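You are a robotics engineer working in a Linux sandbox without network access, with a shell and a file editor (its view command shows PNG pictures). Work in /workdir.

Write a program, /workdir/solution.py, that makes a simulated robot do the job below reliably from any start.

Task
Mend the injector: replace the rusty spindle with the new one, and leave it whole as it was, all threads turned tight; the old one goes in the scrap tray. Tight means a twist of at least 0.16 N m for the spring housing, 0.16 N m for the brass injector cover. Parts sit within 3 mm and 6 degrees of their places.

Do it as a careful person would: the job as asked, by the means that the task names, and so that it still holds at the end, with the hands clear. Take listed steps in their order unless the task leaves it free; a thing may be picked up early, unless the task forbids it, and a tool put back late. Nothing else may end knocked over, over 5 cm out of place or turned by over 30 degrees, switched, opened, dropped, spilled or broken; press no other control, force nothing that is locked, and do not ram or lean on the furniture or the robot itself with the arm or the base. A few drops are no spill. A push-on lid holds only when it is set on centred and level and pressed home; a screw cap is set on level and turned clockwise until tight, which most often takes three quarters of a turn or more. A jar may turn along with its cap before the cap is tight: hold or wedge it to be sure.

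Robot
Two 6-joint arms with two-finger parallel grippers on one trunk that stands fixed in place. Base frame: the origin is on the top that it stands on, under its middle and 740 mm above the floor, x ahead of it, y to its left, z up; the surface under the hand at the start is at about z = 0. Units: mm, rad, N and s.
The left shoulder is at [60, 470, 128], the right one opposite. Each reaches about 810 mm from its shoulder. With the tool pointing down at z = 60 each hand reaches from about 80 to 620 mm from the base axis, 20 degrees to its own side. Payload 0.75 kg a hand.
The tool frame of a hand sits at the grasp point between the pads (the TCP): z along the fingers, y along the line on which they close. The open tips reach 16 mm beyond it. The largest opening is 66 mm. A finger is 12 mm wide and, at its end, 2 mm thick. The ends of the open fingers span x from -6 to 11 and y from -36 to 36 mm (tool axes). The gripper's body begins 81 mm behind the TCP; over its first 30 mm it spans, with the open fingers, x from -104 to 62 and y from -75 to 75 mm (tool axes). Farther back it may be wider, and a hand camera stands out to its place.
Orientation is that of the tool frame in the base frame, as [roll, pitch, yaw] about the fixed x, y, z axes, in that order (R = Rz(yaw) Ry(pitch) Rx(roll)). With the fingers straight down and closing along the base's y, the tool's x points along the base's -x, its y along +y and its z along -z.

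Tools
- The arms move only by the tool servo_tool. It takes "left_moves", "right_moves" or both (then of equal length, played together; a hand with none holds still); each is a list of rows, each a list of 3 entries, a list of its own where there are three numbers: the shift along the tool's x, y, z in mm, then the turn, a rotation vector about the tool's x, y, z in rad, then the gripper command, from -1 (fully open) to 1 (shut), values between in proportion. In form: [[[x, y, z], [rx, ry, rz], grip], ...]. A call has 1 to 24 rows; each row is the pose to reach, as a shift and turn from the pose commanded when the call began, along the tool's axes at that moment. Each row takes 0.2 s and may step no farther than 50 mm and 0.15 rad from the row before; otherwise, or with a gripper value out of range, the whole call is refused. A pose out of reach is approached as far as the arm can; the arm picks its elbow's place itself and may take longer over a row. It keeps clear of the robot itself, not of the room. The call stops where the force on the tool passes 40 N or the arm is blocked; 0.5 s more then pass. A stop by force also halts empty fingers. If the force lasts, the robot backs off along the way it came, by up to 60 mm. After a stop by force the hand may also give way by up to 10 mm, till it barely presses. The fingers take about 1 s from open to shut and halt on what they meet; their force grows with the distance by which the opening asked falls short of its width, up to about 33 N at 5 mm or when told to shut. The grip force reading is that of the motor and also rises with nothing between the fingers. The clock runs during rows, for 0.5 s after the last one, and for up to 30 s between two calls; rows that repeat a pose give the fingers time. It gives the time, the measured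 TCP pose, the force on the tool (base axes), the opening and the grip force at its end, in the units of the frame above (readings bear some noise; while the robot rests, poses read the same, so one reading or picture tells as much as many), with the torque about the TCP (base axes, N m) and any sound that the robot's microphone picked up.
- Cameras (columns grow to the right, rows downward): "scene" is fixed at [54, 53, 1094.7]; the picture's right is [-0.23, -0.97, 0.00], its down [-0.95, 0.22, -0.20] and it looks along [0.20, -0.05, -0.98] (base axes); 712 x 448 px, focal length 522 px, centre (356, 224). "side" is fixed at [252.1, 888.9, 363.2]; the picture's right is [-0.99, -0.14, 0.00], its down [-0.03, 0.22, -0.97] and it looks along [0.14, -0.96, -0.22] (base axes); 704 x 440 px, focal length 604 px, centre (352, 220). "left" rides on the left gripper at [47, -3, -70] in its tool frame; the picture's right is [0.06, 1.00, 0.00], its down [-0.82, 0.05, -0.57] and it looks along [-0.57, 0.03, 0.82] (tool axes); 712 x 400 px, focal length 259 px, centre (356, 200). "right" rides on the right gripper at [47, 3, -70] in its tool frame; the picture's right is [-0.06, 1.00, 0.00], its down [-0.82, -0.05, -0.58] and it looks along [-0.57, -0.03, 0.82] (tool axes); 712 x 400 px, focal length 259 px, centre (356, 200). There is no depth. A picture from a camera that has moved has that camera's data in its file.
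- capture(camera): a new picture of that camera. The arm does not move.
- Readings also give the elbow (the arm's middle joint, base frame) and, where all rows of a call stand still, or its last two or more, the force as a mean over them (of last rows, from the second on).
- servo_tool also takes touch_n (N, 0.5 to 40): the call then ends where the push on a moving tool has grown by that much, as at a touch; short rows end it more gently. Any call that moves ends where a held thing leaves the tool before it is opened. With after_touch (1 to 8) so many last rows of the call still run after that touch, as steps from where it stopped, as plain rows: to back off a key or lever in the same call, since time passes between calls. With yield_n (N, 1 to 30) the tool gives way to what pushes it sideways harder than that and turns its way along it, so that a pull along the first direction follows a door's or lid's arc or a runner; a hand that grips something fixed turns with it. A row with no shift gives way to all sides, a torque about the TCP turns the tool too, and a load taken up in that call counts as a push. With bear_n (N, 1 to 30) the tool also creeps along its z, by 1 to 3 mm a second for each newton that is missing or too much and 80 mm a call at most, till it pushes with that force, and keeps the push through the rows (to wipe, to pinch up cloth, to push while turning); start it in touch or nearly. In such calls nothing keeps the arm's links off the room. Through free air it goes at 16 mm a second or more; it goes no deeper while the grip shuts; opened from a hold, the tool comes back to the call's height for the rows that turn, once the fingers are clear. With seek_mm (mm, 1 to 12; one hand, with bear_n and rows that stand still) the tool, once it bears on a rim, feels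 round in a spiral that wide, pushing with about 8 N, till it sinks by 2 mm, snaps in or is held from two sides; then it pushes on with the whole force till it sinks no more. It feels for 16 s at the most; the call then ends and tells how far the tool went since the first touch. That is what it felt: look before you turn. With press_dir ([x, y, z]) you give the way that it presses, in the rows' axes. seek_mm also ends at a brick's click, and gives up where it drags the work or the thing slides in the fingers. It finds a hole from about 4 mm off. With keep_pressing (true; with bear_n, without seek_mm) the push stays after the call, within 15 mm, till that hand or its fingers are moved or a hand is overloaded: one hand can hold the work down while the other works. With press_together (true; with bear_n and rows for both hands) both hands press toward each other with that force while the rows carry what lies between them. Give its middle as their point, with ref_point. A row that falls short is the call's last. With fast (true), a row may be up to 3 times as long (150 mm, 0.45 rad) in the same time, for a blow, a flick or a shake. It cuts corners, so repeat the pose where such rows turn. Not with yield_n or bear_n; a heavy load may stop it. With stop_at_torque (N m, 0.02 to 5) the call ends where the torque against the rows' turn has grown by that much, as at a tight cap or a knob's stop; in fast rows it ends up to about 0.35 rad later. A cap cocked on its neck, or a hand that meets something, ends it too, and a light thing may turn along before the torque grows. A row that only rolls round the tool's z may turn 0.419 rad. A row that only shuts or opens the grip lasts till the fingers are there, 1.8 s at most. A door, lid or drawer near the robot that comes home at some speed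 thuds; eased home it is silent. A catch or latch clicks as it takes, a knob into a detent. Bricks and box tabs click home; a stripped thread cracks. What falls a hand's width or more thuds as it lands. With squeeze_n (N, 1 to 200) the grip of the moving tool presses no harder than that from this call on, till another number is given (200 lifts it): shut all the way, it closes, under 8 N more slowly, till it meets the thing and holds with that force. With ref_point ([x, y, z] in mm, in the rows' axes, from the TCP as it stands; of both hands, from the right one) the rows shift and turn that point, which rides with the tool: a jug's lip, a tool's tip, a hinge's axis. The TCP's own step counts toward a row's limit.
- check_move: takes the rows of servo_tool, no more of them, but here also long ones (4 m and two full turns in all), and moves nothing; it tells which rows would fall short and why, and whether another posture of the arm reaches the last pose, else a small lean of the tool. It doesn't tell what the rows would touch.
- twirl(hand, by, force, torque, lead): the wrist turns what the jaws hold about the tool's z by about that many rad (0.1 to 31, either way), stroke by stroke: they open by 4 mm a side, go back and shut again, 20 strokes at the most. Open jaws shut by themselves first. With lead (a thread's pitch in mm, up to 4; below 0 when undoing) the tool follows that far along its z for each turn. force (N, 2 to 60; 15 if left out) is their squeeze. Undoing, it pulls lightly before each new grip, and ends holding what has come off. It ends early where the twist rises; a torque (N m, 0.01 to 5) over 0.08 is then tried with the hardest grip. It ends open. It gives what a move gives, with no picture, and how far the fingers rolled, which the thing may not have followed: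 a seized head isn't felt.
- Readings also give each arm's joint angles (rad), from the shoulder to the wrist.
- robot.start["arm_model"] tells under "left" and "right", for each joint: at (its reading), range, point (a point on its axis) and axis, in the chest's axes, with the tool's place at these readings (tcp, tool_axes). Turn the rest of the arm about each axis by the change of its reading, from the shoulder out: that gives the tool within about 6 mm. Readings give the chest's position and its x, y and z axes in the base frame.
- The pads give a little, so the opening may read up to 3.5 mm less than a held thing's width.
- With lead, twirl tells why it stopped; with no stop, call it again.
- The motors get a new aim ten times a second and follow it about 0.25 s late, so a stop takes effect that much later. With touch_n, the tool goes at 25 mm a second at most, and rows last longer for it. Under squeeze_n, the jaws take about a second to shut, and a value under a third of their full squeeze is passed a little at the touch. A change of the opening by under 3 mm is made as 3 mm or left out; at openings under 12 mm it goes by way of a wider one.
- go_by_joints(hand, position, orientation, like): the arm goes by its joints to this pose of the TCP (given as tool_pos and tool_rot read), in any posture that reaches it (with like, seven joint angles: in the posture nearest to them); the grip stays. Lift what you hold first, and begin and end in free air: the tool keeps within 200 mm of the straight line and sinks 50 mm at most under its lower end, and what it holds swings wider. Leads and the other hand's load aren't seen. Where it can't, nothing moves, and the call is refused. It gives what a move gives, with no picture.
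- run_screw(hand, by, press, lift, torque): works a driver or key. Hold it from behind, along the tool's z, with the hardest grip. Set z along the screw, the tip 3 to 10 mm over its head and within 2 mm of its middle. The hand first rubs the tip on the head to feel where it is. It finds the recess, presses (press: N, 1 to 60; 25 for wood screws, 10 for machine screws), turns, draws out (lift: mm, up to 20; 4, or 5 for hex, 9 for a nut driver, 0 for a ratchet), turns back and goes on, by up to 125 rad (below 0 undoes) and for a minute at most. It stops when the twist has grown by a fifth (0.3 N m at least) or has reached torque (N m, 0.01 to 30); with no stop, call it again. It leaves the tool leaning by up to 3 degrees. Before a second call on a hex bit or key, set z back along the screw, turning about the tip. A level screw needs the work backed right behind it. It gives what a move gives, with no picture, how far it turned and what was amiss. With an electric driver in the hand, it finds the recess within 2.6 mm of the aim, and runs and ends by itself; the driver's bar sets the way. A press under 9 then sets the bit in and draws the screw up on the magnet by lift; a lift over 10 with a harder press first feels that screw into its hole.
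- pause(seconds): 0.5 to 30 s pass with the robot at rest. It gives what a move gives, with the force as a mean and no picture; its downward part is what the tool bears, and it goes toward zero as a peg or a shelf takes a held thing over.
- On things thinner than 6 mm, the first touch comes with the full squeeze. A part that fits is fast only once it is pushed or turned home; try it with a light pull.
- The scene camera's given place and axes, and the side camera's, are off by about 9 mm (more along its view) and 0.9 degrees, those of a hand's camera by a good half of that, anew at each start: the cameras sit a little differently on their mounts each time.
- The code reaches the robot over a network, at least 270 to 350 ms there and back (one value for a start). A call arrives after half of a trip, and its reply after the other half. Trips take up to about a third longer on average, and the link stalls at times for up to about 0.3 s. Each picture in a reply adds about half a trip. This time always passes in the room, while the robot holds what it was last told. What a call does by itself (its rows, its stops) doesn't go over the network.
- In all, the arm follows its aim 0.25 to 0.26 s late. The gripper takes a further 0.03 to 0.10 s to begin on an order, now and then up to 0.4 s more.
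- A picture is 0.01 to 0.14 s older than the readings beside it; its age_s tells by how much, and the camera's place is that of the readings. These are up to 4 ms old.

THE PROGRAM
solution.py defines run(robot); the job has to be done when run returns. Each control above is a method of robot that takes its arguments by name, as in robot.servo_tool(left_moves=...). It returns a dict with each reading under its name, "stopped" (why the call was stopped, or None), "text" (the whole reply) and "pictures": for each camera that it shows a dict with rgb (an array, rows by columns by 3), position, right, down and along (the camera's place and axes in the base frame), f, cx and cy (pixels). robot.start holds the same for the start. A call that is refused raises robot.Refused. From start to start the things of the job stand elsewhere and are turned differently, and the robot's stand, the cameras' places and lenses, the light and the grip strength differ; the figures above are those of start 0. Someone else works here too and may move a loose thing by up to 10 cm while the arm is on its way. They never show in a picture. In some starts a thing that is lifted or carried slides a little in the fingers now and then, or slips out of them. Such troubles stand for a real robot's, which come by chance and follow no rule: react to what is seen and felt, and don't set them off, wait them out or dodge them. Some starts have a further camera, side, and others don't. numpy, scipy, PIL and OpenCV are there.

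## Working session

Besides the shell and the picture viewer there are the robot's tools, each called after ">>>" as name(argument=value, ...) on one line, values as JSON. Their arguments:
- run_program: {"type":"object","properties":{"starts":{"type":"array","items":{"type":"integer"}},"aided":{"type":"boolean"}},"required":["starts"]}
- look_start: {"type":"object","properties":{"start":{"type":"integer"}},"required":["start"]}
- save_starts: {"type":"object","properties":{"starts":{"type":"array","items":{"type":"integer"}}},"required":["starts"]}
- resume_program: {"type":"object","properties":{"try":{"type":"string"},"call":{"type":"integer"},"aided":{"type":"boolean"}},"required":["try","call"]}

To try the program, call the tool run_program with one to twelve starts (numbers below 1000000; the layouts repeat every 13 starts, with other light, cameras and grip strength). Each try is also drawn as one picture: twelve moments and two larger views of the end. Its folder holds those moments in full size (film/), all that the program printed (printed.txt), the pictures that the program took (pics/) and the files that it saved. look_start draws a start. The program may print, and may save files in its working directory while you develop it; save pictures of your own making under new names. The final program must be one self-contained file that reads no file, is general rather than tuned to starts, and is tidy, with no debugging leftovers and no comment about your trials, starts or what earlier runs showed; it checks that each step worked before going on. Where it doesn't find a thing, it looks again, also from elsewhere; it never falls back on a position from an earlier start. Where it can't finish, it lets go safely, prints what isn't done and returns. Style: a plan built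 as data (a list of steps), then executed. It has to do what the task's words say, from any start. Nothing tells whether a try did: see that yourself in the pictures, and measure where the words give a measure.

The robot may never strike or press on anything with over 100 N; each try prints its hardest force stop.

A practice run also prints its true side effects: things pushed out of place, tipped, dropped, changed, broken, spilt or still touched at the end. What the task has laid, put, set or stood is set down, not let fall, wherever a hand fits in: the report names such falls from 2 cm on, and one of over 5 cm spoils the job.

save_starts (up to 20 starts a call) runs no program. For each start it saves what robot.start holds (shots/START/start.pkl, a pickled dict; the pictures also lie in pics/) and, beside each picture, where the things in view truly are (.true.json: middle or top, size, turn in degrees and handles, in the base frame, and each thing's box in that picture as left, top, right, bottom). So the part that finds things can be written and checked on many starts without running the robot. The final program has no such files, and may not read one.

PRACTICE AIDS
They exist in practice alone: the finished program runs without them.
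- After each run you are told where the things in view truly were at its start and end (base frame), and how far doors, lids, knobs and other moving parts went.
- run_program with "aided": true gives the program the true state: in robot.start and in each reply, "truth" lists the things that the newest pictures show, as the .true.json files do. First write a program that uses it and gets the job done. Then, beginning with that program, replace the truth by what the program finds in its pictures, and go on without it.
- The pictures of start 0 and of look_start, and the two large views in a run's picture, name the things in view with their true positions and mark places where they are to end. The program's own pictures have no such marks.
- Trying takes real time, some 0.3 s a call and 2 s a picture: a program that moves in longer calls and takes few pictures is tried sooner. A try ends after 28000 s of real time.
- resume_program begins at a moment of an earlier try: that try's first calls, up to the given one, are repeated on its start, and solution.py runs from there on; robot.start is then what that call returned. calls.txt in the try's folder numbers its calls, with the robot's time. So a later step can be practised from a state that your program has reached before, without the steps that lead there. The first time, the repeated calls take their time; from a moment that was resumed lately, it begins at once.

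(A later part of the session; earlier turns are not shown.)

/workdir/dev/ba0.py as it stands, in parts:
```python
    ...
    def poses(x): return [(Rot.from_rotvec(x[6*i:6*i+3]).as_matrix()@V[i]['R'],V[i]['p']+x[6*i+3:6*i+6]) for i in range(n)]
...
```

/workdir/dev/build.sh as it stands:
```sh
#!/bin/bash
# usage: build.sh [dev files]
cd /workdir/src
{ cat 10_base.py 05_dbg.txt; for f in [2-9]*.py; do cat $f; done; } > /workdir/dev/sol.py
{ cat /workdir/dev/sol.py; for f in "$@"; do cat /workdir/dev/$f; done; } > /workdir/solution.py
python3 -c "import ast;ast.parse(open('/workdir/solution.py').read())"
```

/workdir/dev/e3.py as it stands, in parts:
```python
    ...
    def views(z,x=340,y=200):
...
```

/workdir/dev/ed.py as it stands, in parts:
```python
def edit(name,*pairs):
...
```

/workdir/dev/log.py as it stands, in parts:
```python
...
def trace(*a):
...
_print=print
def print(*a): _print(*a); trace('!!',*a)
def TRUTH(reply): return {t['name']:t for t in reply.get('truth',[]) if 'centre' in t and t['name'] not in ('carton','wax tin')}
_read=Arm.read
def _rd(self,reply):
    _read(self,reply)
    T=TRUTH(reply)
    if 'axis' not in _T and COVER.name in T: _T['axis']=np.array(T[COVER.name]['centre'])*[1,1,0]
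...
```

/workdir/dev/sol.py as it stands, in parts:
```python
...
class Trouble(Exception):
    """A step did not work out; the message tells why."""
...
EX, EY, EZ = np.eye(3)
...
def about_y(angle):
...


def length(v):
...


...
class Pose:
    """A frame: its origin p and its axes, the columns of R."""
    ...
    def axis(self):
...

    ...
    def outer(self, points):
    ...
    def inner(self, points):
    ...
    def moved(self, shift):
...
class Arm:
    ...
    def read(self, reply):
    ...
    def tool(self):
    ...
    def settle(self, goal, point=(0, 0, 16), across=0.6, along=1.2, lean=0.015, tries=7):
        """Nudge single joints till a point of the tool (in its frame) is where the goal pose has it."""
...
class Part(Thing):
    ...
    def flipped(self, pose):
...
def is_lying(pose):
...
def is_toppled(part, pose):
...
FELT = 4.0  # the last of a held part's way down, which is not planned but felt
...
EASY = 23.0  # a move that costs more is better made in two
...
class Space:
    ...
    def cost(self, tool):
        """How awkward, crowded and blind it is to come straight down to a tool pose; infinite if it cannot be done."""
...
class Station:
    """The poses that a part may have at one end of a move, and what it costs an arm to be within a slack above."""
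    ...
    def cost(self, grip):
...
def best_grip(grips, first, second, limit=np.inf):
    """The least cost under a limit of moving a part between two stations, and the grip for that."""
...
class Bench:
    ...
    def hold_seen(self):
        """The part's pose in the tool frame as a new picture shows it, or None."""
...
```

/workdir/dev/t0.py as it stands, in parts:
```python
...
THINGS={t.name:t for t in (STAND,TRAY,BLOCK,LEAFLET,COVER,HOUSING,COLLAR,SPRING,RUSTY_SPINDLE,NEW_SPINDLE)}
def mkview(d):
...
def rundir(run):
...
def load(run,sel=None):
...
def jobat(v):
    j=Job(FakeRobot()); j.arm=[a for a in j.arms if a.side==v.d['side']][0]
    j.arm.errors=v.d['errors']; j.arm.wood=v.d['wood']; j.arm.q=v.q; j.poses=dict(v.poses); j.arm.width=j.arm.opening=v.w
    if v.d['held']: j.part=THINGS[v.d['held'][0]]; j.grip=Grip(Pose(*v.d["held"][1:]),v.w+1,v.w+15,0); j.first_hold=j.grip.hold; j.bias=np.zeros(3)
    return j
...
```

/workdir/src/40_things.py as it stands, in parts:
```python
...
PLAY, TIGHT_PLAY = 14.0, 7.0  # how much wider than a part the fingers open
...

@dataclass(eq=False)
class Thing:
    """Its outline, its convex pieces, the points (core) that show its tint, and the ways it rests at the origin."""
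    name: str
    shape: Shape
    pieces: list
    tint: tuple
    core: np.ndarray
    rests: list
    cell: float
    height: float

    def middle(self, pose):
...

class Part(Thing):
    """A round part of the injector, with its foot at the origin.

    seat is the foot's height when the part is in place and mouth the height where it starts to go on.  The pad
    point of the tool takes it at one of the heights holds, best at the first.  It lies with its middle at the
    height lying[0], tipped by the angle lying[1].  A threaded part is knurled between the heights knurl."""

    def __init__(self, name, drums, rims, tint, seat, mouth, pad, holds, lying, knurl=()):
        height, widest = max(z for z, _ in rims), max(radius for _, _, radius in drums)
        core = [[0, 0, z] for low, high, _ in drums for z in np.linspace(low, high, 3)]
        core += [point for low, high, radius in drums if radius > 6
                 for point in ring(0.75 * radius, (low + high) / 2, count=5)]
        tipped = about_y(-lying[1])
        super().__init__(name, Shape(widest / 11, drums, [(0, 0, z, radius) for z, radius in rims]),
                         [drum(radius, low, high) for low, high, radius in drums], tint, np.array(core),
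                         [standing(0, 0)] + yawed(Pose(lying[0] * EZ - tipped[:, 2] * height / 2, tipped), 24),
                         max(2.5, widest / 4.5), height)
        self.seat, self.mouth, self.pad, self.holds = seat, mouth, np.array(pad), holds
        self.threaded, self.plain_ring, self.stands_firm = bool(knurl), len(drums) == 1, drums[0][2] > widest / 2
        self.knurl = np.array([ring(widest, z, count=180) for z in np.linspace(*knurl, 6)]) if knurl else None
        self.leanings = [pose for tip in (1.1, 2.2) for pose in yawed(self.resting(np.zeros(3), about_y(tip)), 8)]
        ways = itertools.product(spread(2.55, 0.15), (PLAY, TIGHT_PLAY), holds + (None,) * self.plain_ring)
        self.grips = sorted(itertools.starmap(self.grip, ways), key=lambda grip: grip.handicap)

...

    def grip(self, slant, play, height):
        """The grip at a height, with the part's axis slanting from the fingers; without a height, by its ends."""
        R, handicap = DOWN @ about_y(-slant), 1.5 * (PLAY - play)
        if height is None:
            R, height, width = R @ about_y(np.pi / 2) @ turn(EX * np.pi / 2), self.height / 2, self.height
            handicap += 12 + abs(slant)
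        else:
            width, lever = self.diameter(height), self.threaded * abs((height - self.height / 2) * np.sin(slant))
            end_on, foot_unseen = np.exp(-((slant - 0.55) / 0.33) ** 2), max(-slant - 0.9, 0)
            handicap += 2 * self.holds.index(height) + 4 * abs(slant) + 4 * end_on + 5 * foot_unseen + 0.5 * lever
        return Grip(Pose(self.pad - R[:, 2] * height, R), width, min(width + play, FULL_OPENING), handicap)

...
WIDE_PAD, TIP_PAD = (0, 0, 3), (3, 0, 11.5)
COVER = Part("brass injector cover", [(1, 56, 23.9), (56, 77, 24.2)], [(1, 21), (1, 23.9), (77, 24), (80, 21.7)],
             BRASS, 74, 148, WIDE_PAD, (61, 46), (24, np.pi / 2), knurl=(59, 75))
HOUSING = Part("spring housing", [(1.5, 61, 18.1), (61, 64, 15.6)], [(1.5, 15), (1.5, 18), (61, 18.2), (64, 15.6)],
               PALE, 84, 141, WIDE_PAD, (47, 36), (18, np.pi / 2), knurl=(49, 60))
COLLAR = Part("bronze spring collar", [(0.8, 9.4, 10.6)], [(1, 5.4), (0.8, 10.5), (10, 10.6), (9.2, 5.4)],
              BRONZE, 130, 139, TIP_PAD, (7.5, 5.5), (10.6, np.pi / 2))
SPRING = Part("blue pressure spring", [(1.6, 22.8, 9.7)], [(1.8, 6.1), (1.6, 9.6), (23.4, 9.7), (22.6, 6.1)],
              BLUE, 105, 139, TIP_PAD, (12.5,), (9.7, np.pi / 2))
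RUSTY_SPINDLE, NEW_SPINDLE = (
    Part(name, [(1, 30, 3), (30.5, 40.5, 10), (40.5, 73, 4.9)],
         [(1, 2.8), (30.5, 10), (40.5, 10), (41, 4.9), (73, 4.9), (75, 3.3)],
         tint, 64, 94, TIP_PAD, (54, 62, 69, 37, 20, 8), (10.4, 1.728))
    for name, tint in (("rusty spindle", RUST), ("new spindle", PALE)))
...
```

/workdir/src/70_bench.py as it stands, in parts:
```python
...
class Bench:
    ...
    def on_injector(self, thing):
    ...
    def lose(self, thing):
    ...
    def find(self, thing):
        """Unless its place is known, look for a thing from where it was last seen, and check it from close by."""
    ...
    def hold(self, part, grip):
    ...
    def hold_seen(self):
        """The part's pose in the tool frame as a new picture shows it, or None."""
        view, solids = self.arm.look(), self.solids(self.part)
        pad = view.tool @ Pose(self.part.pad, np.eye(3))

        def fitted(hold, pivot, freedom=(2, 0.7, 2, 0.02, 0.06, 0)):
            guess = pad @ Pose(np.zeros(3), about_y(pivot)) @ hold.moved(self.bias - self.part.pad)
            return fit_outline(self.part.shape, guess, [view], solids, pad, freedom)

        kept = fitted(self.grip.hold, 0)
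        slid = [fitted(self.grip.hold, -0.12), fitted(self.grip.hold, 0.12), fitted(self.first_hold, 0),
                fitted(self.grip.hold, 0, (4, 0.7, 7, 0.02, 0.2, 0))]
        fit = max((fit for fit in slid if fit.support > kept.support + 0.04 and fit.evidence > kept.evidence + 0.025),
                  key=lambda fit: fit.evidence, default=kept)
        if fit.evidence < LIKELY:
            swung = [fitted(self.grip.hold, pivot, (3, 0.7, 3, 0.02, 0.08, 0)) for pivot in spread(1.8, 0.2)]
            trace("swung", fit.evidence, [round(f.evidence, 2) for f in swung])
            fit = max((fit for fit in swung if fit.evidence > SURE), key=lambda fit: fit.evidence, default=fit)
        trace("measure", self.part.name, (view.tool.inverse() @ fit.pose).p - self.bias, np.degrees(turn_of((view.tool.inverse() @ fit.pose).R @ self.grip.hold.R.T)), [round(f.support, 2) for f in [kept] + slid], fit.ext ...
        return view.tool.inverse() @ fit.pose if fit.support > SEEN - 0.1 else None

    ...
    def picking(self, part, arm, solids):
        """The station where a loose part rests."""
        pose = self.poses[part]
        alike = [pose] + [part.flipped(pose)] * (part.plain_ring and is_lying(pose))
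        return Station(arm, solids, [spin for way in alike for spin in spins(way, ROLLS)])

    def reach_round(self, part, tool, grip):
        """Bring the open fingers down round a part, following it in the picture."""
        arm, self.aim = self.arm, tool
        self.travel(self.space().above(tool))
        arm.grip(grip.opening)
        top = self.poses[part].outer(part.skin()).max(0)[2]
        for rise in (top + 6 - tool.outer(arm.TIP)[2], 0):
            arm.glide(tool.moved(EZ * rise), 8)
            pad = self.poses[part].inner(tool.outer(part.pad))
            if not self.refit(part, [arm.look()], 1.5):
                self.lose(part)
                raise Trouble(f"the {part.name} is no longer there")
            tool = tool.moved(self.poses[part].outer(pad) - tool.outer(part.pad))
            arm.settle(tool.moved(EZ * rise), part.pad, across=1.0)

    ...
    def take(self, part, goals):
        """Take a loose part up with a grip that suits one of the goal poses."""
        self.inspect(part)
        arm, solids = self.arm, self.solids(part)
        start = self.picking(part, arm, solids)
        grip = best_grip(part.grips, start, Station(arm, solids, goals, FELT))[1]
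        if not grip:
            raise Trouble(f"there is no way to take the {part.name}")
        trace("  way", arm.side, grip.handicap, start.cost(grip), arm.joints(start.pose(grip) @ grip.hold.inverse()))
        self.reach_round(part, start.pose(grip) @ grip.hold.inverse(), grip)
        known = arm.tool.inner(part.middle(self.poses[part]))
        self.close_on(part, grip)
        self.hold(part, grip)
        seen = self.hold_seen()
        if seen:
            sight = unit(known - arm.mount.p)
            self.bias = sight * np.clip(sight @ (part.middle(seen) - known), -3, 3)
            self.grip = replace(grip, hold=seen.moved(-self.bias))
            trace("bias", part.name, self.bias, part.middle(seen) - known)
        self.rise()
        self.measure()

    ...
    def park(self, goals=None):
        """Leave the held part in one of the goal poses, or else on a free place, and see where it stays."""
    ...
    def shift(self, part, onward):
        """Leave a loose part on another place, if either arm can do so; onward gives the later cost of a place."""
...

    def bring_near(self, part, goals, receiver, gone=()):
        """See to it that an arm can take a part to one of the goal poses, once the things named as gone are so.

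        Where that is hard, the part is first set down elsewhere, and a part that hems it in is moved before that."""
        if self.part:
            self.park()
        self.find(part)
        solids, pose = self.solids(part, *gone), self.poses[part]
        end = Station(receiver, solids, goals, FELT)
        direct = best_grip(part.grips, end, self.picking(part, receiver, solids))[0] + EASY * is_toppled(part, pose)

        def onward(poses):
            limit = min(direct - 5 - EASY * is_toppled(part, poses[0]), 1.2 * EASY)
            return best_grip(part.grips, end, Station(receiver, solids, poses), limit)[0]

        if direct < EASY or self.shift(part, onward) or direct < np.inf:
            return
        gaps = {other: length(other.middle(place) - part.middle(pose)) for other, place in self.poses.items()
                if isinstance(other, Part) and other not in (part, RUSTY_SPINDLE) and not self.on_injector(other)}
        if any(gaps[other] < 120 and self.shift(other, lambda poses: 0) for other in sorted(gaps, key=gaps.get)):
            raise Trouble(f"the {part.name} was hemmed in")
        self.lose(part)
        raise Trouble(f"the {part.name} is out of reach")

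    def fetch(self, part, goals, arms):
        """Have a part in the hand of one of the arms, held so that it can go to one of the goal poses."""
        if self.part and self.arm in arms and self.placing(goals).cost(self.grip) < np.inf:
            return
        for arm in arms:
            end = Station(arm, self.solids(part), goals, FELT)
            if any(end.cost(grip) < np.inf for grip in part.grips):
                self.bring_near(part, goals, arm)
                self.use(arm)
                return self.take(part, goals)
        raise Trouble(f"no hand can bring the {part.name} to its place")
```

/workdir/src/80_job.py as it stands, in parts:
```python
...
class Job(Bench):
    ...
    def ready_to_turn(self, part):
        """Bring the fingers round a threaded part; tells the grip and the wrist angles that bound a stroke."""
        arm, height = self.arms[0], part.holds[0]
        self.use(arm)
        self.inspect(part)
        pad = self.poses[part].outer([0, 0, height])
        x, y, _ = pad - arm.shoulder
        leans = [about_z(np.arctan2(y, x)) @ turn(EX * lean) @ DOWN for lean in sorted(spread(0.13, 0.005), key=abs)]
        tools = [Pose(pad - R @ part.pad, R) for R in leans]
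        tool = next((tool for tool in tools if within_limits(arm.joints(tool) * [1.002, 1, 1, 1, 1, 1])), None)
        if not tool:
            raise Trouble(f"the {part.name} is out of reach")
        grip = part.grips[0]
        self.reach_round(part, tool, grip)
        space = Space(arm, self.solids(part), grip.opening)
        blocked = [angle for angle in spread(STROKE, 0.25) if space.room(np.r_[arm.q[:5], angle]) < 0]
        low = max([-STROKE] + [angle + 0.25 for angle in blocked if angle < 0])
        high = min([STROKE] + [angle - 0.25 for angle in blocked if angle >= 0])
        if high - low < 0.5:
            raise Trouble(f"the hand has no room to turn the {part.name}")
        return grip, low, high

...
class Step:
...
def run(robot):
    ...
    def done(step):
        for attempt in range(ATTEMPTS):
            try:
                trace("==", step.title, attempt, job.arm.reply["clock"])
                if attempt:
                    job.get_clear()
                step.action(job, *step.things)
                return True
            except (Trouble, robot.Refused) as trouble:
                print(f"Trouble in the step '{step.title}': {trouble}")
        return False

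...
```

```bash
cd /workdir/dev; cat > e_tmp.py <<'E'
from ed import edit
edit('70_bench.py',
'alike = [pose] + [part.flipped(pose)] * (part.plain_ring and is_lying(pose))','alike = [pose, part.flipped(pose)] if part.plain_ring and is_lying(pose) else [pose]')
edit('80_job.py','except (Trouble, robot.Refused) as trouble:','except Exception as trouble:')
E
python3 e_tmp.py; python3 - <<'E'
p='/workdir/dev/log.py'; s=open(p).read()
s=s.replace("def print(*a): _print(*a); trace('!!',*a)","""def print(*a):
    import sys,traceback
    _print(*a); trace('!!',*a); e=sys.exc_info()[1]
    if e is not None and not isinstance(e,Trouble): trace('!! BUG',traceback.format_exc().replace('\\n','\\n!! '))""")
open(p,'w').write(s)
E
./build.sh log.py; (OPENBLAS_NUM_THREADS=1 python3 t23.py 1 023_start26 023_start28 > /tmp/a.txt 2>&1 &  OPENBLAS_NUM_THREADS=1 python3 t23.py 2 023_start27 023_start30 > /tmp/b.txt 2>&1; wait); cat /tmp/a.txt /tmp/b.txt
```

```text
start26 new spindle  injector     [293. 281.] ok  [] 5s
start26 new spindle  injector     [401. 212.] ok  ['new splL'] 21s
start26 new spindle  brass inject [502. 230.] ok  [] 5s
start26 blue pressur leaflet      [588. 295.] ok  ['blue plL'] 10s
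start26 blue pressur injector     [400. 224.] BAD ['brass lU'] 13s
start26 blue pressur injector     [360. 125.] ok  ['blue plL'] 14s
start26 bronze sprin injector     [397. 164.] ok  ['bronzelL'] 15s
start26 bronze sprin injector     [396. 126.] ok  ['bronzelL'] 21s
start26 bronze sprin scrap tray   [414.  60.] ok  ['bronzelL'] 19s
start26 spring housi injector     [424. 174.] ok  ['springlU'] 12s
start26 spring housi brass inject [430. 219.] ok  ['brass lU', 'springlL'] 26s
start26 spring housi injector     [405. 156.] BAD [] 5s
start26 brass inject scrap tray   [486.  74.] ok  ['brass lU'] 13s
start26 brass inject leaflet      [559. 306.] ok  ['brass lU'] 11s
start26 brass inject leaflet      [560. 216.] BAD [] 5s
start28 new spindle  spring housi [260. 164.] ok  ['new splL'] 11s
start28 new spindle  injector     [168. 122.] ok  ['new splL'] 13s
start28 new spindle  spring housi [253. 130.] ok  ['new splL'] 14s
start28 blue pressur leaflet      [347. 205.] ok  ['blue plL'] 12s
start28 blue pressur leaflet      [185. 510.] ok  ['blue plU'] 12s
start28 blue pressur spring housi [259. 162.] ok  ['blue plL'] 11s
start28 bronze sprin spindle bloc [116.  68.] BAD [] 4s
start28 bronze sprin spring housi [281. 169.] ok  ['springlU'] 29s
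start28 bronze sprin injector     [135. 277.] ok  ['bronzelL'] 9s
start28 spring housi leaflet      [342. 211.] BAD ['brass lU', 'brass lU', 'brass lU'] 22s
start28 spring housi scrap tray   [216.  85.] ok  ['springlL'] 15s
start28 spring housi scrap tray   [278.  85.] ok  ['springlL'] 18s
start28 brass inject leaflet      [318. 349.] BAD [] 3s
start28 brass inject injector     [144. 115.] BAD [] 3s
start28 brass inject spindle bloc [50. 80.] BAD [] 3s
start27 new spindle  leaflet      [360. 184.] ok  ['new splL'] 16s
start27 new spindle  leaflet      [368. 151.] ok  ['new splL'] 16s
start27 new spindle  injector     [292. 203.] ok  ['new splL'] 12s
start27 blue pressur spring housi [325. 273.] ok  ['blue plL'] 9s
start27 blue pressur injector     [290. 173.] BAD [] 3s
start27 blue pressur injector     [180. 196.] BAD ['bronzelU'] 11s
start27 bronze sprin leaflet      [353. 227.] BAD ['springlU'] 13s
start27 bronze sprin injector     [114. 356.] ok  ['bronzelL'] 12s
start27 bronze sprin leaflet      [372. 131.] ok  ['bronzelL'] 17s
start27 spring housi leaflet      [374. 101.] BAD [] 3s
start27 spring housi leaflet      [340. 165.] ok  ['springlL'] 7s
start27 spring housi leaflet      [367. 131.] BAD [] 3s
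start27 brass inject injector     [175. 252.] ok  ['brass lU'] 7s
start27 brass inject scrap tray   [287.  54.] BAD [] 3s
start27 brass inject injector     [297. 137.] ok  ['brass lU'] 7s
start30 new spindle  brass inject [110. 329.] ok  ['brass lU', 'new splL'] 13s
start30 new spindle  injector     [194. 184.] BAD ['blue plU', 'bronzelU', 'bronzelU'] 27s
start30 new spindle  injector     [ 82. 211.] BAD [] 5s
start30 blue pressur bronze sprin [209. 107.] ok  ['blue plL'] 5s
start30 blue pressur injector     [131. 285.] BAD ['brass lU'] 6s
start30 blue pressur leaflet      [391. 459.] BAD [] 3s
start30 bronze sprin leaflet      [241. 141.] ok  ['bronzelL'] 9s
start30 bronze sprin brass inject [ 80. 343.] BAD ['brass lU', 'brass lU', 'brass lU'] 14s
start30 bronze sprin injector     [ 82. 240.] BAD ['brass lU'] 8s
start30 spring housi spindle bloc [15. 87.] BAD [] 2s
start30 spring housi injector     [ 44. 334.] BAD ['brass lU', 'brass lU', 'brass lU'] 13s
start30 spring housi spindle bloc [-23.  85.] BAD [] 2s
start30 brass inject injector     [ 92. 287.] ok  ['brass lL'] 3s
start30 brass inject injector     [ 14. 337.] BAD [] 2s
start30 brass inject injector     [199. 137.] ok  ['brass lU'] 3s
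```

```bash
cd /workdir/dev; cat > e_tmp.py <<'E'
from ed import edit
edit('40_things.py',
('@dataclass(eq=False)\nclass Grip','class Part(Thing)'),
'''@dataclass(eq=False)
class Grip:
    """A way to hold a part: its pose and the point between the pads in the tool frame, its width there, the
    fingers' opening round it, and how ill it is liked."""
    hold: Pose
    pad: np.ndarray
    width: float
    opening: float
    handicap: float


''',
'''    seat is the foot's height when the part is in place and mouth the height where it starts to go on.  The pad
    point of the tool takes it at one of the heights holds, best at the first.  It lies with its middle at the
    height lying[0], tipped by the angle lying[1].  A threaded part is knurled between the heights knurl."""

    def __init__(self, name, drums, rims, tint, seat, mouth, pad, holds, lying, knurl=()):
''','''    seat is the foot's height when the part is in place and mouth the height where it starts to go on.  It is
    taken with one of the points pads of the tool at one of the heights holds, best the first.  It lies with its
    middle at the height lying[0], tipped by the angle lying[1].  If threaded, it is knurled between two heights."""

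    def __init__(self, name, drums, rims, tint, seat, mouth, pads, holds, lying, knurl=()):
''',
'self.seat, self.mouth, self.pad, self.holds = seat, mouth, np.array(pad), holds','self.seat, self.mouth, self.pads, self.holds = seat, mouth, pads, holds',
'(PLAY, TIGHT_PLAY), holds +','(PLAY, TIGHT_PLAY), pads, holds +',
'def grip(self, slant, play, height):','def grip(self, slant, play, pad, height):',
'DOWN @ about_y(-slant), 1.5 * (PLAY - play)','DOWN @ about_y(-slant), 1.5 * (PLAY - play) + 8 * self.pads.index(pad)',
'Grip(Pose(self.pad - R[:, 2] * height, R), width,','Grip(Pose(pad - R[:, 2] * height, R), np.array(pad), width,',
'148, WIDE_PAD,','148, (WIDE_PAD, TIP_PAD),','141, WIDE_PAD,','141, (WIDE_PAD, TIP_PAD),',
'130, 139, TIP_PAD,','130, 139, (TIP_PAD,),','105, 139, TIP_PAD,','105, 139, (TIP_PAD,),','94, TIP_PAD,','94, (TIP_PAD,),')
edit('70_bench.py',
'Pose(self.part.pad, np.eye(3))','Pose(self.grip.pad, np.eye(3))',
'self.bias - self.part.pad','self.bias - self.grip.pad',
'self.poses[part].inner(tool.outer(part.pad))','self.poses[part].inner(tool.outer(grip.pad))',
'- tool.outer(part.pad))','- tool.outer(grip.pad))',
'arm.settle(tool.moved(EZ * rise), part.pad, across=1.0)','arm.settle(tool.moved(EZ * rise), grip.pad, across=1.0)',
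('    def bring_near(','    def fetch('),
'''    def make_room(self, part):
        """Move a loose part that keeps both hands from another one; tells whether that was done."""
        middle = part.middle(self.poses[part])
        for other, pose in list(self.poses.items()):
            loose = isinstance(other, Part) and other not in (part, RUSTY_SPINDLE) and not self.on_injector(other)
            if loose and length(other.middle(pose) - middle) < 150:
                starts = [self.picking(part, arm, self.solids(part, other)) for arm in self.arms]
                if (any(start.cost(grip) < np.inf for grip in part.grips for start in starts)
                        and self.shift(other, lambda poses: max(40 - length(poses[0].p - middle) / 4, 0))):
                    return True
        return False

    def bring_near(self, part, goals, receiver, gone=()):
        """See to it that an arm can take a part to one of the goal poses, once the things named as gone are so.

        Where that is hard, the part is first set down elsewhere; one that has toppled is stood up."""
        if self.part:
            self.park()
        self.find(part)
        for _ in range(3):
            solids = self.solids(part, *gone)
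            end = Station(receiver, solids, goals, FELT)
            direct = best_grip(part.grips, end, self.picking(part, receiver, solids))[0]
            direct += EASY * is_toppled(part, self.poses[part])

            def onward(poses):
                limit = min(direct - 5 - EASY * is_toppled(part, poses[0]), 1.2 * EASY)
                return best_grip(part.grips, end, Station(receiver, solids, poses), limit)[0]

            if direct < EASY:
                return
            if self.shift(part, onward):
                if not is_toppled(part, self.poses[part]):
                    return
            elif direct < np.inf:
                return
            elif not self.make_room(part):
                self.lose(part)
                raise Trouble(f"the {part.name} is out of reach")

''')
edit('80_job.py',
'''        arm, height = self.arms[0], part.holds[0]
''','''        arm, grip = self.arms[0], part.grips[0]
''',
'self.poses[part].outer([0, 0, height])','self.poses[part].outer([0, 0, part.holds[0]])',
'pad - R @ part.pad','pad - R @ grip.pad',
'''        grip = part.grips[0]
        self.reach_round''','''        self.reach_round''')
E
python3 e_tmp.py; ./build.sh log.py; sed -i 's/Grip(Pose(\*v.d\["held"\]\[1:\]),v.w+1/Grip(Pose(*v.d["held"][1:]),np.array(j.part.pads[0]),v.w+1/' t0.py; grep -n "\.pad\b" ../src/*.py; python3 -c "
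from t0 import *
for P in (COVER,HOUSING,COLLAR,SPRING,NEW_SPINDLE): g=P.grips[0]; print(P.name,len(P.grips),g.hold.p,g.hold.axis,g.handicap)"
(OPENBLAS_NUM_THREADS=1 python3 t23.py 1 023_start26 023_start28 > /tmp/a.txt 2>&1 &  OPENBLAS_NUM_THREADS=1 python3 t23.py 2 023_start27 023_start31 > /tmp/b.txt 2>&1; wait); cat /tmp/a.txt /tmp/b.txt | grep -v spindle\ \ 
```

```text
../src/70_bench.py:212:        pad = view.tool @ Pose(self.grip.pad, np.eye(3))
../src/70_bench.py:215:            guess = pad @ Pose(np.zeros(3), about_y(pivot)) @ hold.moved(self.bias - self.grip.pad)
../src/70_bench.py:258:            pad = self.poses[part].inner(tool.outer(grip.pad))
../src/70_bench.py:262:            tool = tool.moved(self.poses[part].outer(pad) - tool.outer(grip.pad))
../src/70_bench.py:263:            arm.settle(tool.moved(EZ * rise), grip.pad, across=1.0)
../src/80_job.py:76:        tools = [Pose(pad - R @ grip.pad, R) for R in leans]
brass injector cover 280 [ 0.  0. 64.] [ 0.  0. -1.] 0.24870609608846517
spring housing 280 [ 0.  0. 50.] [ 0.  0. -1.] 0.24870609608846517
bronze spring collar 210 [ 3.  0. 19.] [ 0.  0. -1.] 0.24870609608846517
blue pressure spring 140 [ 3.  0. 24.] [ 0.  0. -1.] 0.24870609608846517
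new spindle 420 [ 3.   0.  65.5] [ 0.  0. -1.] 0.24870609608846517
Still running in the background as job /tmp/bash_jobs.1000/265778741956 (pid 3201).
```

```bash
cat /tmp/a.txt /tmp/b.txt | grep -v "spindle  .*ok" 
```

```text
start26 blue pressur leaflet      [588. 295.] ok  ['blue plL', 'blue plU'] 27s
start26 blue pressur injector     [400. 224.] BAD [] 8s
start26 blue pressur injector     [360. 125.] ok  ['blue plL', 'blue plU'] 29s
start26 bronze sprin injector     [397. 164.] ok  ['bronzelL', 'bronzelU'] 36s
start26 bronze sprin injector     [396. 126.] ok  ['bronzelL', 'bronzelU'] 38s
start26 bronze sprin scrap tray   [414.  60.] ok  ['bronzelL', 'bronzelU'] 41s
start26 spring housi injector     [424. 174.] ok  ['springlU'] 20s
start26 spring housi brass inject [430. 219.] ok  ['springlL', 'springlU'] 31s
start26 spring housi injector     [405. 156.] ok  ['springlL', 'springlU'] 32s
start26 brass inject scrap tray   [486.  74.] ok  ['brass lU'] 16s
start26 brass inject leaflet      [559. 306.] ok  ['brass lU'] 12s
start26 brass inject leaflet      [560. 216.] ok  ['brass lU'] 18s
start28 blue pressur leaflet      [347. 205.] ok  ['blue plL', 'blue plU'] 26s
start28 blue pressur leaflet      [185. 510.] ok  ['blue plU'] 12s
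start28 blue pressur spring housi [259. 162.] ok  ['blue plL', 'blue plU'] 23s
start28 bronze sprin spindle bloc [116.  68.] BAD [] 3s
start28 bronze sprin spring housi [281. 169.] ok  ['brass lU', 'bronzelL', 'bronzelU'] 38s
start28 bronze sprin injector     [135. 277.] ok  ['bronzelL', 'bronzerU'] 38s
start28 spring housi leaflet      [342. 211.] BAD [] 5s
start28 spring housi scrap tray   [216.  85.] ok  ['springlL', 'springlU'] 23s
start28 spring housi scrap tray   [278.  85.] ok  ['springlU'] 18s
start28 brass inject leaflet      [318. 349.] ok  ['brass lU'] 14s
start28 brass inject injector     [144. 115.] ok  ['brass lL', 'brass lU'] 20s
start28 brass inject spindle bloc [50. 80.] BAD [] 5s
start27 blue pressur spring housi [325. 273.] ok  ['blue plL', 'blue plU'] 24s
start27 blue pressur injector     [290. 173.] BAD [] 4s
start27 blue pressur injector     [180. 196.] BAD [] 4s
start27 bronze sprin leaflet      [353. 227.] BAD [] 6s
start27 bronze sprin injector     [114. 356.] ok  ['bronzelL', 'bronzelU'] 33s
start27 bronze sprin leaflet      [372. 131.] ok  ['bronzelL'] 40s
start27 spring housi leaflet      [374. 101.] BAD [] 6s
start27 spring housi leaflet      [340. 165.] ok  ['springlL', 'springlU'] 21s
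start27 spring housi leaflet      [367. 131.] BAD [] 6s
start27 brass inject injector     [175. 252.] ok  ['brass lU'] 11s
start27 brass inject scrap tray   [287.  54.] ok  ['brass lU'] 12s
start27 brass inject injector     [297. 137.] ok  ['brass lU'] 11s
start31 blue pressur injector     [144. 373.] ok  ['blue plL', 'blue plU'] 29s
start31 blue pressur injector     [295. 122.] ok  ['blue plL', 'blue plU'] 31s
start31 blue pressur brass inject [313. 199.] ok  ['brass lU'] 24s
start31 bronze sprin spindle bloc [179.  53.] ok  ['bronzelL'] 57s
start31 bronze sprin leaflet      [411.  84.] ok  ['bronzelL'] 55s
start31 bronze sprin leaflet      [405. 114.] ok  ['brass lU', 'bronzelL'] 56s
start31 spring housi injector     [281. 109.] ok  ['springlU'] 15s
start31 spring housi injector     [181. 189.] BAD [] 5s
start31 spring housi brass inject [353. 230.] ok  ['brass lU', 'springlL', 'springlU'] 39s
start31 brass inject injector     [271. 102.] ok  ['brass lU'] 13s
start31 brass inject injector     [157. 240.] ok  ['brass lL', 'brass lU'] 22s
start31 brass inject injector     [289.  91.] ok  ['brass lU'] 12s
```

```bash
cd /workdir/dev; cat > t24.py <<'E'
from t0 import *
cv2.setNumThreads(1)
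LOG=[]
sol.trace=lambda *a:LOG.append(a)
n=k=0
for run in sys.argv[1:]:
    D=pickle.load(open(rundir(run)+'/views.pkl','rb'))
    for i,d in enumerate(D):
        if not d['held'] or d['w']>60 or d['w']<3: continue
        part=THINGS[d['held'][0]]
        if part.name not in d['truth']: continue
        v=mkview(d); j=jobat(v); j.arm.look=lambda:v; LOG.clear()
        h=j.hold_seen(); n+=1
        sw=[a for a in LOG if a[0]=='swung']
        if sw:
            k+=1
            tl=None if h is None else np.degrees(np.arccos((v.tool@h).axis[2])).round()
            if max(sw[0][2])>0.46: print(run[-11:],i,part.name,'true',d['truth'][part.name]['tilt'],'got',tl,'ev %.2f'%sw[0][1],'best swung',max(sw[0][2]),int(np.argmax(sw[0][2]))-9,flush=True)
print(n,k)
E
R=$(ls ../runs | grep "^02[1-4]"); A=$(echo "$R" | awk 'NR%2'); B=$(echo "$R" | awk 'NR%2==0'); (OPENBLAS_NUM_THREADS=1 python3 t24.py $A > /tmp/a.txt 2>&1 & OPENBLAS_NUM_THREADS=1 python3 t24.py $B > /tmp/b.txt 2>&1; wait); cat /tmp/a.txt /tmp/b.txt
```

```text
780 6
023_start29 83 new spindle true 19 got None ev 0.26 best swung 0.52 -1
024_start41 188 brass injector cover true 51 got 52.0 ev 0.36 best swung 0.6 3
628 12
```

```bash
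cd /workdir/dev; ./build.sh log.py
```

```text
(no output)
```

>>> run_program(starts=[25,29,43,44,45,46,47,50,51], aided=true)

```text
start 25: the program ran to its end; ended at 1502 s after 690 calls; force stops 0; side effects: none; picture: runs/025_start25/film.png
truly, at the start (base frame, mm): new spindle middle [146.0, 56.0, 10.0], turned -104.0 degrees; brass injector cover middle [340.0, 200.0, 114.0], turned -90.0 degrees; scrap tray top [430.0, -20.0, 4.0], turned -90.0 degrees; spindle block middle [244.0, 43.0, 15.0], turned -102.0 degrees; leaflet middle [633.0, 289.0, 133.0], turned -74.0 degrees
truly, at the end (base frame, mm): new spindle middle [340.0, 200.0, 102.0], turned -20.0 degrees; brass injector cover middle [340.0, 200.0, 114.0], turned -57.0 degrees; rusty spindle middle [433.0, -14.0, 14.0], turned -21.0 degrees; scrap tray top [430.0, -20.0, 4.0], turned -90.0 degrees; steel wear strip middle [163.0, 680.0, 6.0], turned -102.0 degrees
The injector is mended.

start 29: the program ran to its end; ended at 1371 s after 639 calls; force stops 1, the hardest at 47 N; side effects: none; picture: runs/025_start29/film.png
truly, at the start (base frame, mm): new spindle middle [156.0, 72.0, 38.0], turned 33.0 degrees; brass injector cover middle [140.0, 150.0, 114.0], turned -90.0 degrees; scrap tray top [230.0, -70.0, 4.0], turned -90.0 degrees; leaflet middle [386.0, 277.0, 133.0], turned -105.0 degrees; wax tin middle [527.0, -461.0, 23.0], turned -83.0 degrees; carton middle [540.0, -340.0, 45.0], turned -90.0 degrees
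truly, at the end (base frame, mm): new spindle middle [140.0, 150.0, 102.0], turned -2.0 degrees; brass injector cover middle [140.0, 150.0, 114.0], turned -67.0 degrees; rusty spindle middle [233.0, -62.0, 14.0], turned -173.0 degrees; scrap tray top [230.0, -70.0, 4.0], turned -90.0 degrees; leaflet middle [386.0, 277.0, 133.0], turned -105.0 degrees; wax tin middle [527.0, -461.0, 23.0], turned -83.0 degrees; carton middle [540.0, -340.0, 45.0], turned -90.0 degrees
Trouble in the step 'fit the new spindle': the left arm was stopped: stopped in row 5 (left hand): the force on the tool passed its limit at 47 N (the readings are from after the stop); the commanded pose is now the measured one
Trouble in the step 'fit the new spindle': the new spindle did not slide on
The injector is mended.

start 43: the program ran to its end; ended at 1404 s after 660 calls; force stops 0; side effects: none; picture: runs/025_start43/film.png
truly, at the start (base frame, mm): new spindle middle [142.0, 124.0, 38.0], turned -27.0 degrees; brass injector cover middle [140.0, 200.0, 114.0], turned -90.0 degrees; scrap tray top [230.0, -20.0, 4.0], turned -90.0 degrees; leaflet middle [320.0, 292.0, 133.0], turned -78.0 degrees; wax tin middle [527.0, -411.0, 23.0], turned -83.0 degrees; carton middle [540.0, -290.0, 45.0], turned -90.0 degrees
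truly, at the end (base frame, mm): new spindle middle [140.0, 200.0, 102.0], turned -13.0 degrees; brass injector cover middle [140.0, 200.0, 114.0], turned -58.0 degrees; rusty spindle middle [235.0, -22.0, 14.0], turned 104.0 degrees; scrap tray top [230.0, -20.0, 4.0], turned -90.0 degrees; leaflet middle [320.0, 292.0, 133.0], turned -78.0 degrees; wax tin middle [527.0, -411.0, 23.0], turned -83.0 degrees; carton middle [540.0, -290.0, 45.0], turned -90.0 degrees
The injector is mended.

start 44: the program ran to its end; ended at 1343 s after 622 calls; force stops 0; side effects: none; picture: runs/025_start44/film.png
truly, at the start (base frame, mm): new spindle middle [173.0, 71.0, 38.0], turned -168.0 degrees; brass injector cover middle [240.0, 200.0, 114.0], turned -90.0 degrees; scrap tray top [330.0, -20.0, 4.0], turned -90.0 degrees; leaflet middle [478.0, 310.0, 133.0], turned -77.0 degrees; spindle block middle [144.0, 61.0, 15.0], turned -68.0 degrees; wax tin middle [627.0, -411.0, 23.0], turned -83.0 degrees
truly, at the end (base frame, mm): new spindle middle [240.0, 200.0, 102.0], turned -154.0 degrees; brass injector cover middle [240.0, 200.0, 114.0], turned -63.0 degrees; rusty spindle middle [332.0, -19.0, 14.0], turned -65.0 degrees; scrap tray top [330.0, -20.0, 4.0], turned -90.0 degrees; leaflet middle [478.0, 310.0, 133.0], turned -77.0 degrees; wax tin middle [627.0, -411.0, 23.0], turned -83.0 degrees
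The injector is mended.

start 45: the program ran to its end; ended at 926 s after 327 calls; force stops 0; side effects: none; picture: runs/025_start45/film.png
truly, at the start (base frame, mm): new spindle middle [96.0, -139.0, 10.0], turned 114.0 degrees; brass injector cover middle [240.0, 200.0, 114.0], turned -90.0 degrees; scrap tray top [315.0, 52.0, 4.0], turned 72.0 degrees; leaflet middle [552.0, 183.0, 133.0], turned -85.0 degrees
truly, at the end (base frame, mm): new spindle middle [96.0, -139.0, 10.0], turned 114.0 degrees; brass injector cover middle [240.0, 200.0, 114.0], turned -90.0 degrees; scrap tray top [315.0, 52.0, 4.0], turned 72.0 degrees
Trouble in the step 'lay the new spindle ready': the new spindle is out of reach
Trouble in the step 'lay the new spindle ready': there is no clear way for the left arm
Trouble in the step 'lay the new spindle ready': there is no clear way for the left arm
Trouble in the step 'lay the new spindle ready': there is no clear way for the left arm
Trouble in the step 'lay the new spindle ready': there is no clear way for the left arm
Trouble in the step 'lay the new spindle ready': there is no clear way for the left arm
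Trouble in the step 'lay the new spindle ready': there is no clear way for the left arm
Trouble in the step 'lay the new spindle ready': there is no clear way for the left arm
Trouble in the step 'lay the new spindle ready': there is no clear way for the left arm
Trouble in the step 'lay the new spindle ready': there is no clear way for the left arm
Not done: lay the new spindle ready; unscrew the cover and set it aside; unscrew the spring housing and set it aside; set the collar aside; set the spring aside; draw the rusty spindle out; lay the rusty spindle in the scrap tray; fit the new spindle; fit the spring; fit the collar; fit the spring housing; tighten the spring housing; fit the cover; tighten the cover

start 46: the program ran to its end; ended at 1355 s after 635 calls; force stops 0; side effects: none; picture: runs/025_start46/film.png
truly, at the start (base frame, mm): new spindle middle [191.0, 186.0, 38.0], turned 100.0 degrees; brass injector cover middle [140.0, 200.0, 114.0], turned -90.0 degrees; scrap tray top [230.0, -20.0, 4.0], turned -90.0 degrees; leaflet middle [470.0, 165.0, 133.0], turned -87.0 degrees; wax tin middle [527.0, -411.0, 23.0], turned -83.0 degrees; carton middle [540.0, -290.0, 45.0], turned -90.0 degrees
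truly, at the end (base frame, mm): new spindle middle [140.0, 200.0, 102.0], turned 89.0 degrees; brass injector cover middle [140.0, 200.0, 114.0], turned -58.0 degrees; rusty spindle middle [235.0, -19.0, 14.0], turned -174.0 degrees; scrap tray top [230.0, -20.0, 4.0], turned -90.0 degrees; wax tin middle [527.0, -411.0, 23.0], turned -83.0 degrees; carton middle [540.0, -290.0, 45.0], turned -90.0 degrees
The injector is mended.

start 47: the program ran to its end; ended at 1358 s after 650 calls; force stops 0; side effects: none; picture: runs/025_start47/film.png
truly, at the start (base frame, mm): new spindle middle [134.0, 44.0, 38.0], turned 53.0 degrees; brass injector cover middle [190.0, 200.0, 114.0], turned -90.0 degrees; scrap tray top [280.0, -20.0, 4.0], turned -90.0 degrees; leaflet middle [408.0, 287.0, 133.0], turned -95.0 degrees; wax tin middle [577.0, -411.0, 23.0], turned -83.0 degrees; carton middle [590.0, -290.0, 45.0], turned -90.0 degrees
truly, at the end (base frame, mm): new spindle middle [190.0, 200.0, 102.0], turned 143.0 degrees; brass injector cover middle [190.0, 200.0, 114.0], turned -67.0 degrees; rusty spindle middle [280.0, -14.0, 14.0], turned -170.0 degrees; scrap tray top [280.0, -20.0, 4.0], turned -90.0 degrees; leaflet middle [408.0, 287.0, 133.0], turned -95.0 degrees; wax tin middle [577.0, -411.0, 23.0], turned -83.0 degrees; carton middle [590.0, -290.0, 45.0], turned -90.0 degrees
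The injector is mended.

start 50: the program ran to its end; ended at 1677 s after 759 calls; force stops 0; side effects: none; picture: runs/025_start50/film.png
truly, at the start (base frame, mm): new spindle middle [242.0, 69.0, 10.0], turned 172.0 degrees; brass injector cover middle [240.0, 200.0, 114.0], turned -90.0 degrees; scrap tray top [330.0, -20.0, 4.0], turned -90.0 degrees; leaflet middle [465.0, 301.0, 133.0], turned -83.0 degrees; wax tin middle [627.0, -411.0, 23.0], turned -83.0 degrees
truly, at the end (base frame, mm): new spindle middle [240.0, 200.0, 102.0], turned 55.0 degrees; brass injector cover middle [240.0, 200.0, 114.0], turned -59.0 degrees; rusty spindle middle [331.0, -14.0, 14.0], turned -65.0 degrees; scrap tray top [330.0, -20.0, 4.0], turned -90.0 degrees; leaflet middle [465.0, 301.0, 133.0], turned -83.0 degrees; wax tin middle [627.0, -411.0, 23.0], turned -83.0 degrees
Trouble in the step 'fit the new spindle': the hand has no room to place the new spindle
Trouble in the step 'fit the new spindle': the hand has no room to place the new spindle
Trouble in the step 'fit the new spindle': the hand has no room to place the new spindle
The injector is mended.

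start 51: the program ran to its end; ended at 1481 s after 690 calls; force stops 0; side effects: none; picture: runs/025_start51/film.png
truly, at the start (base frame, mm): new spindle middle [146.0, 56.0, 10.0], turned -104.0 degrees; brass injector cover middle [340.0, 200.0, 114.0], turned -90.0 degrees; scrap tray top [430.0, -20.0, 4.0], turned -90.0 degrees; leaflet middle [633.0, 289.0, 133.0], turned -74.0 degrees; spindle block middle [244.0, 43.0, 15.0], turned -102.0 degrees
truly, at the end (base frame, mm): new spindle middle [340.0, 200.0, 102.0], turned 159.0 degrees; brass injector cover middle [340.0, 200.0, 114.0], turned -69.0 degrees; rusty spindle middle [437.0, -15.0, 14.0], turned -24.0 degrees; scrap tray top [430.0, -20.0, 4.0], turned -90.0 degrees; steel wear strip middle [163.0, 680.0, 6.0], turned -102.0 degrees
Trouble in the step 'fit the new spindle': the new spindle did not slide on
The injector is mended.
```

```bash
cd /workdir; grep -a -n "" runs/025_start45/log.txt | sed -n '1,/== lay the new spindle ready 3/p' | cut -c1-240 | grep -v "notice\|\[view" | head -50
```

```text
1:== find the injector 0 0.00
13:calibrate 55 3210 0.22 [  0.02   4.04   0.28 -24.29   3.61  21.77   1.24   3.38   1.93   7.5   -8.86  -6.91  -3.16  -3.8    0.     0.  ]
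14:search leaflet [([-258.0, 109.0, 129.0], 0.72, 0.54), ([558.0, 66.0, 132.0], 0.63, 0.6), ([548.0, 177.0, 132.0], 0.86, 0.82)]
15:search scrap tray [([328.0, 95.0, 13.0], 0.4, 0.39), ([291.0, 40.0, 15.0], 0.44, 0.43), ([311.0, 47.0, 13.0], 0.84, 0.81)]
16:search brass injector cover [([542.0, -137.0, 115.0], 0.31, 0.3), ([237.0, 197.0, 115.0], 0.76, 0.75), ([237.0, 197.0, 115.0], 0.76, 0.75)]
17:search injector [([237.0, 197.0, 47.0], 0.71, 0.7), ([237.0, 197.0, 47.0], 0.71, 0.7), ([237.0, 197.0, 47.0], 0.71, 0.7)]
18:search spindle block [([121.0, 32.0, 15.0], 0.46, 0.44), ([141.0, -33.0, 16.0], 0.47, 0.45), ([131.0, -1.0, 16.0], 0.86, 0.82)]
19:== survey the bench round it 0 37.90
30:calibrate 182 9669 0.29 [  0.04   2.35   0.97 -24.63   3.44  22.11   1.44   2.33   1.93   7.93  -8.68  -6.83  -1.48  -3.13   0.     0.  ]
31:refit leaflet [547.87 176.98   0.11] [-0.15 -0.06  0.15] 0.86 1080
32:refit scrap tray [310.93  47.08  -0.07] [-0.28  0.45  1.38] 0.83 2014
33:refit brass injector cover [236.93 196.74  74.58] [-0.21  0.09 -0.07] 0.77 3675
34:refit injector [236.8  196.69   0.72] [-0.09  0.18  0.43] 0.70 4419
35:refit spindle block [131.06  -0.71   0.5 ] [-0.11  0.17 -0.01] 0.84 1510
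36:search new spindle [([-57.0, 417.0, 12.0], 0.41, 0.38), ([89.0, -142.0, 10.0], 0.51, 0.51), ([-83.0, 418.0, 12.0], 0.56, 0.53)]
37:== lay the new spindle ready 0 97.40
38:!! Trouble in the step 'lay the new spindle ready': the new spindle is out of reach
39:== lay the new spindle ready 1 97.40
47:search new spindle [([-57.0, 419.0, 10.0], 0.31, 0.29), ([-231.0, 437.0, 37.0], 0.32, 0.3), ([-76.0, 419.0, 11.0], 0.34, 0.32)]
54:!! Trouble in the step 'lay the new spindle ready': there is no clear way for the left arm
55:== lay the new spindle ready 2 208.10
63:search new spindle [([-75.0, 420.0, 10.0], 0.28, 0.27), ([-232.0, 437.0, 37.0], 0.32, 0.31), ([-87.0, 420.0, 10.0], 0.33, 0.32)]
71:!! Trouble in the step 'lay the new spindle ready': there is no clear way for the left arm
72:== lay the new spindle ready 3 304.20
```

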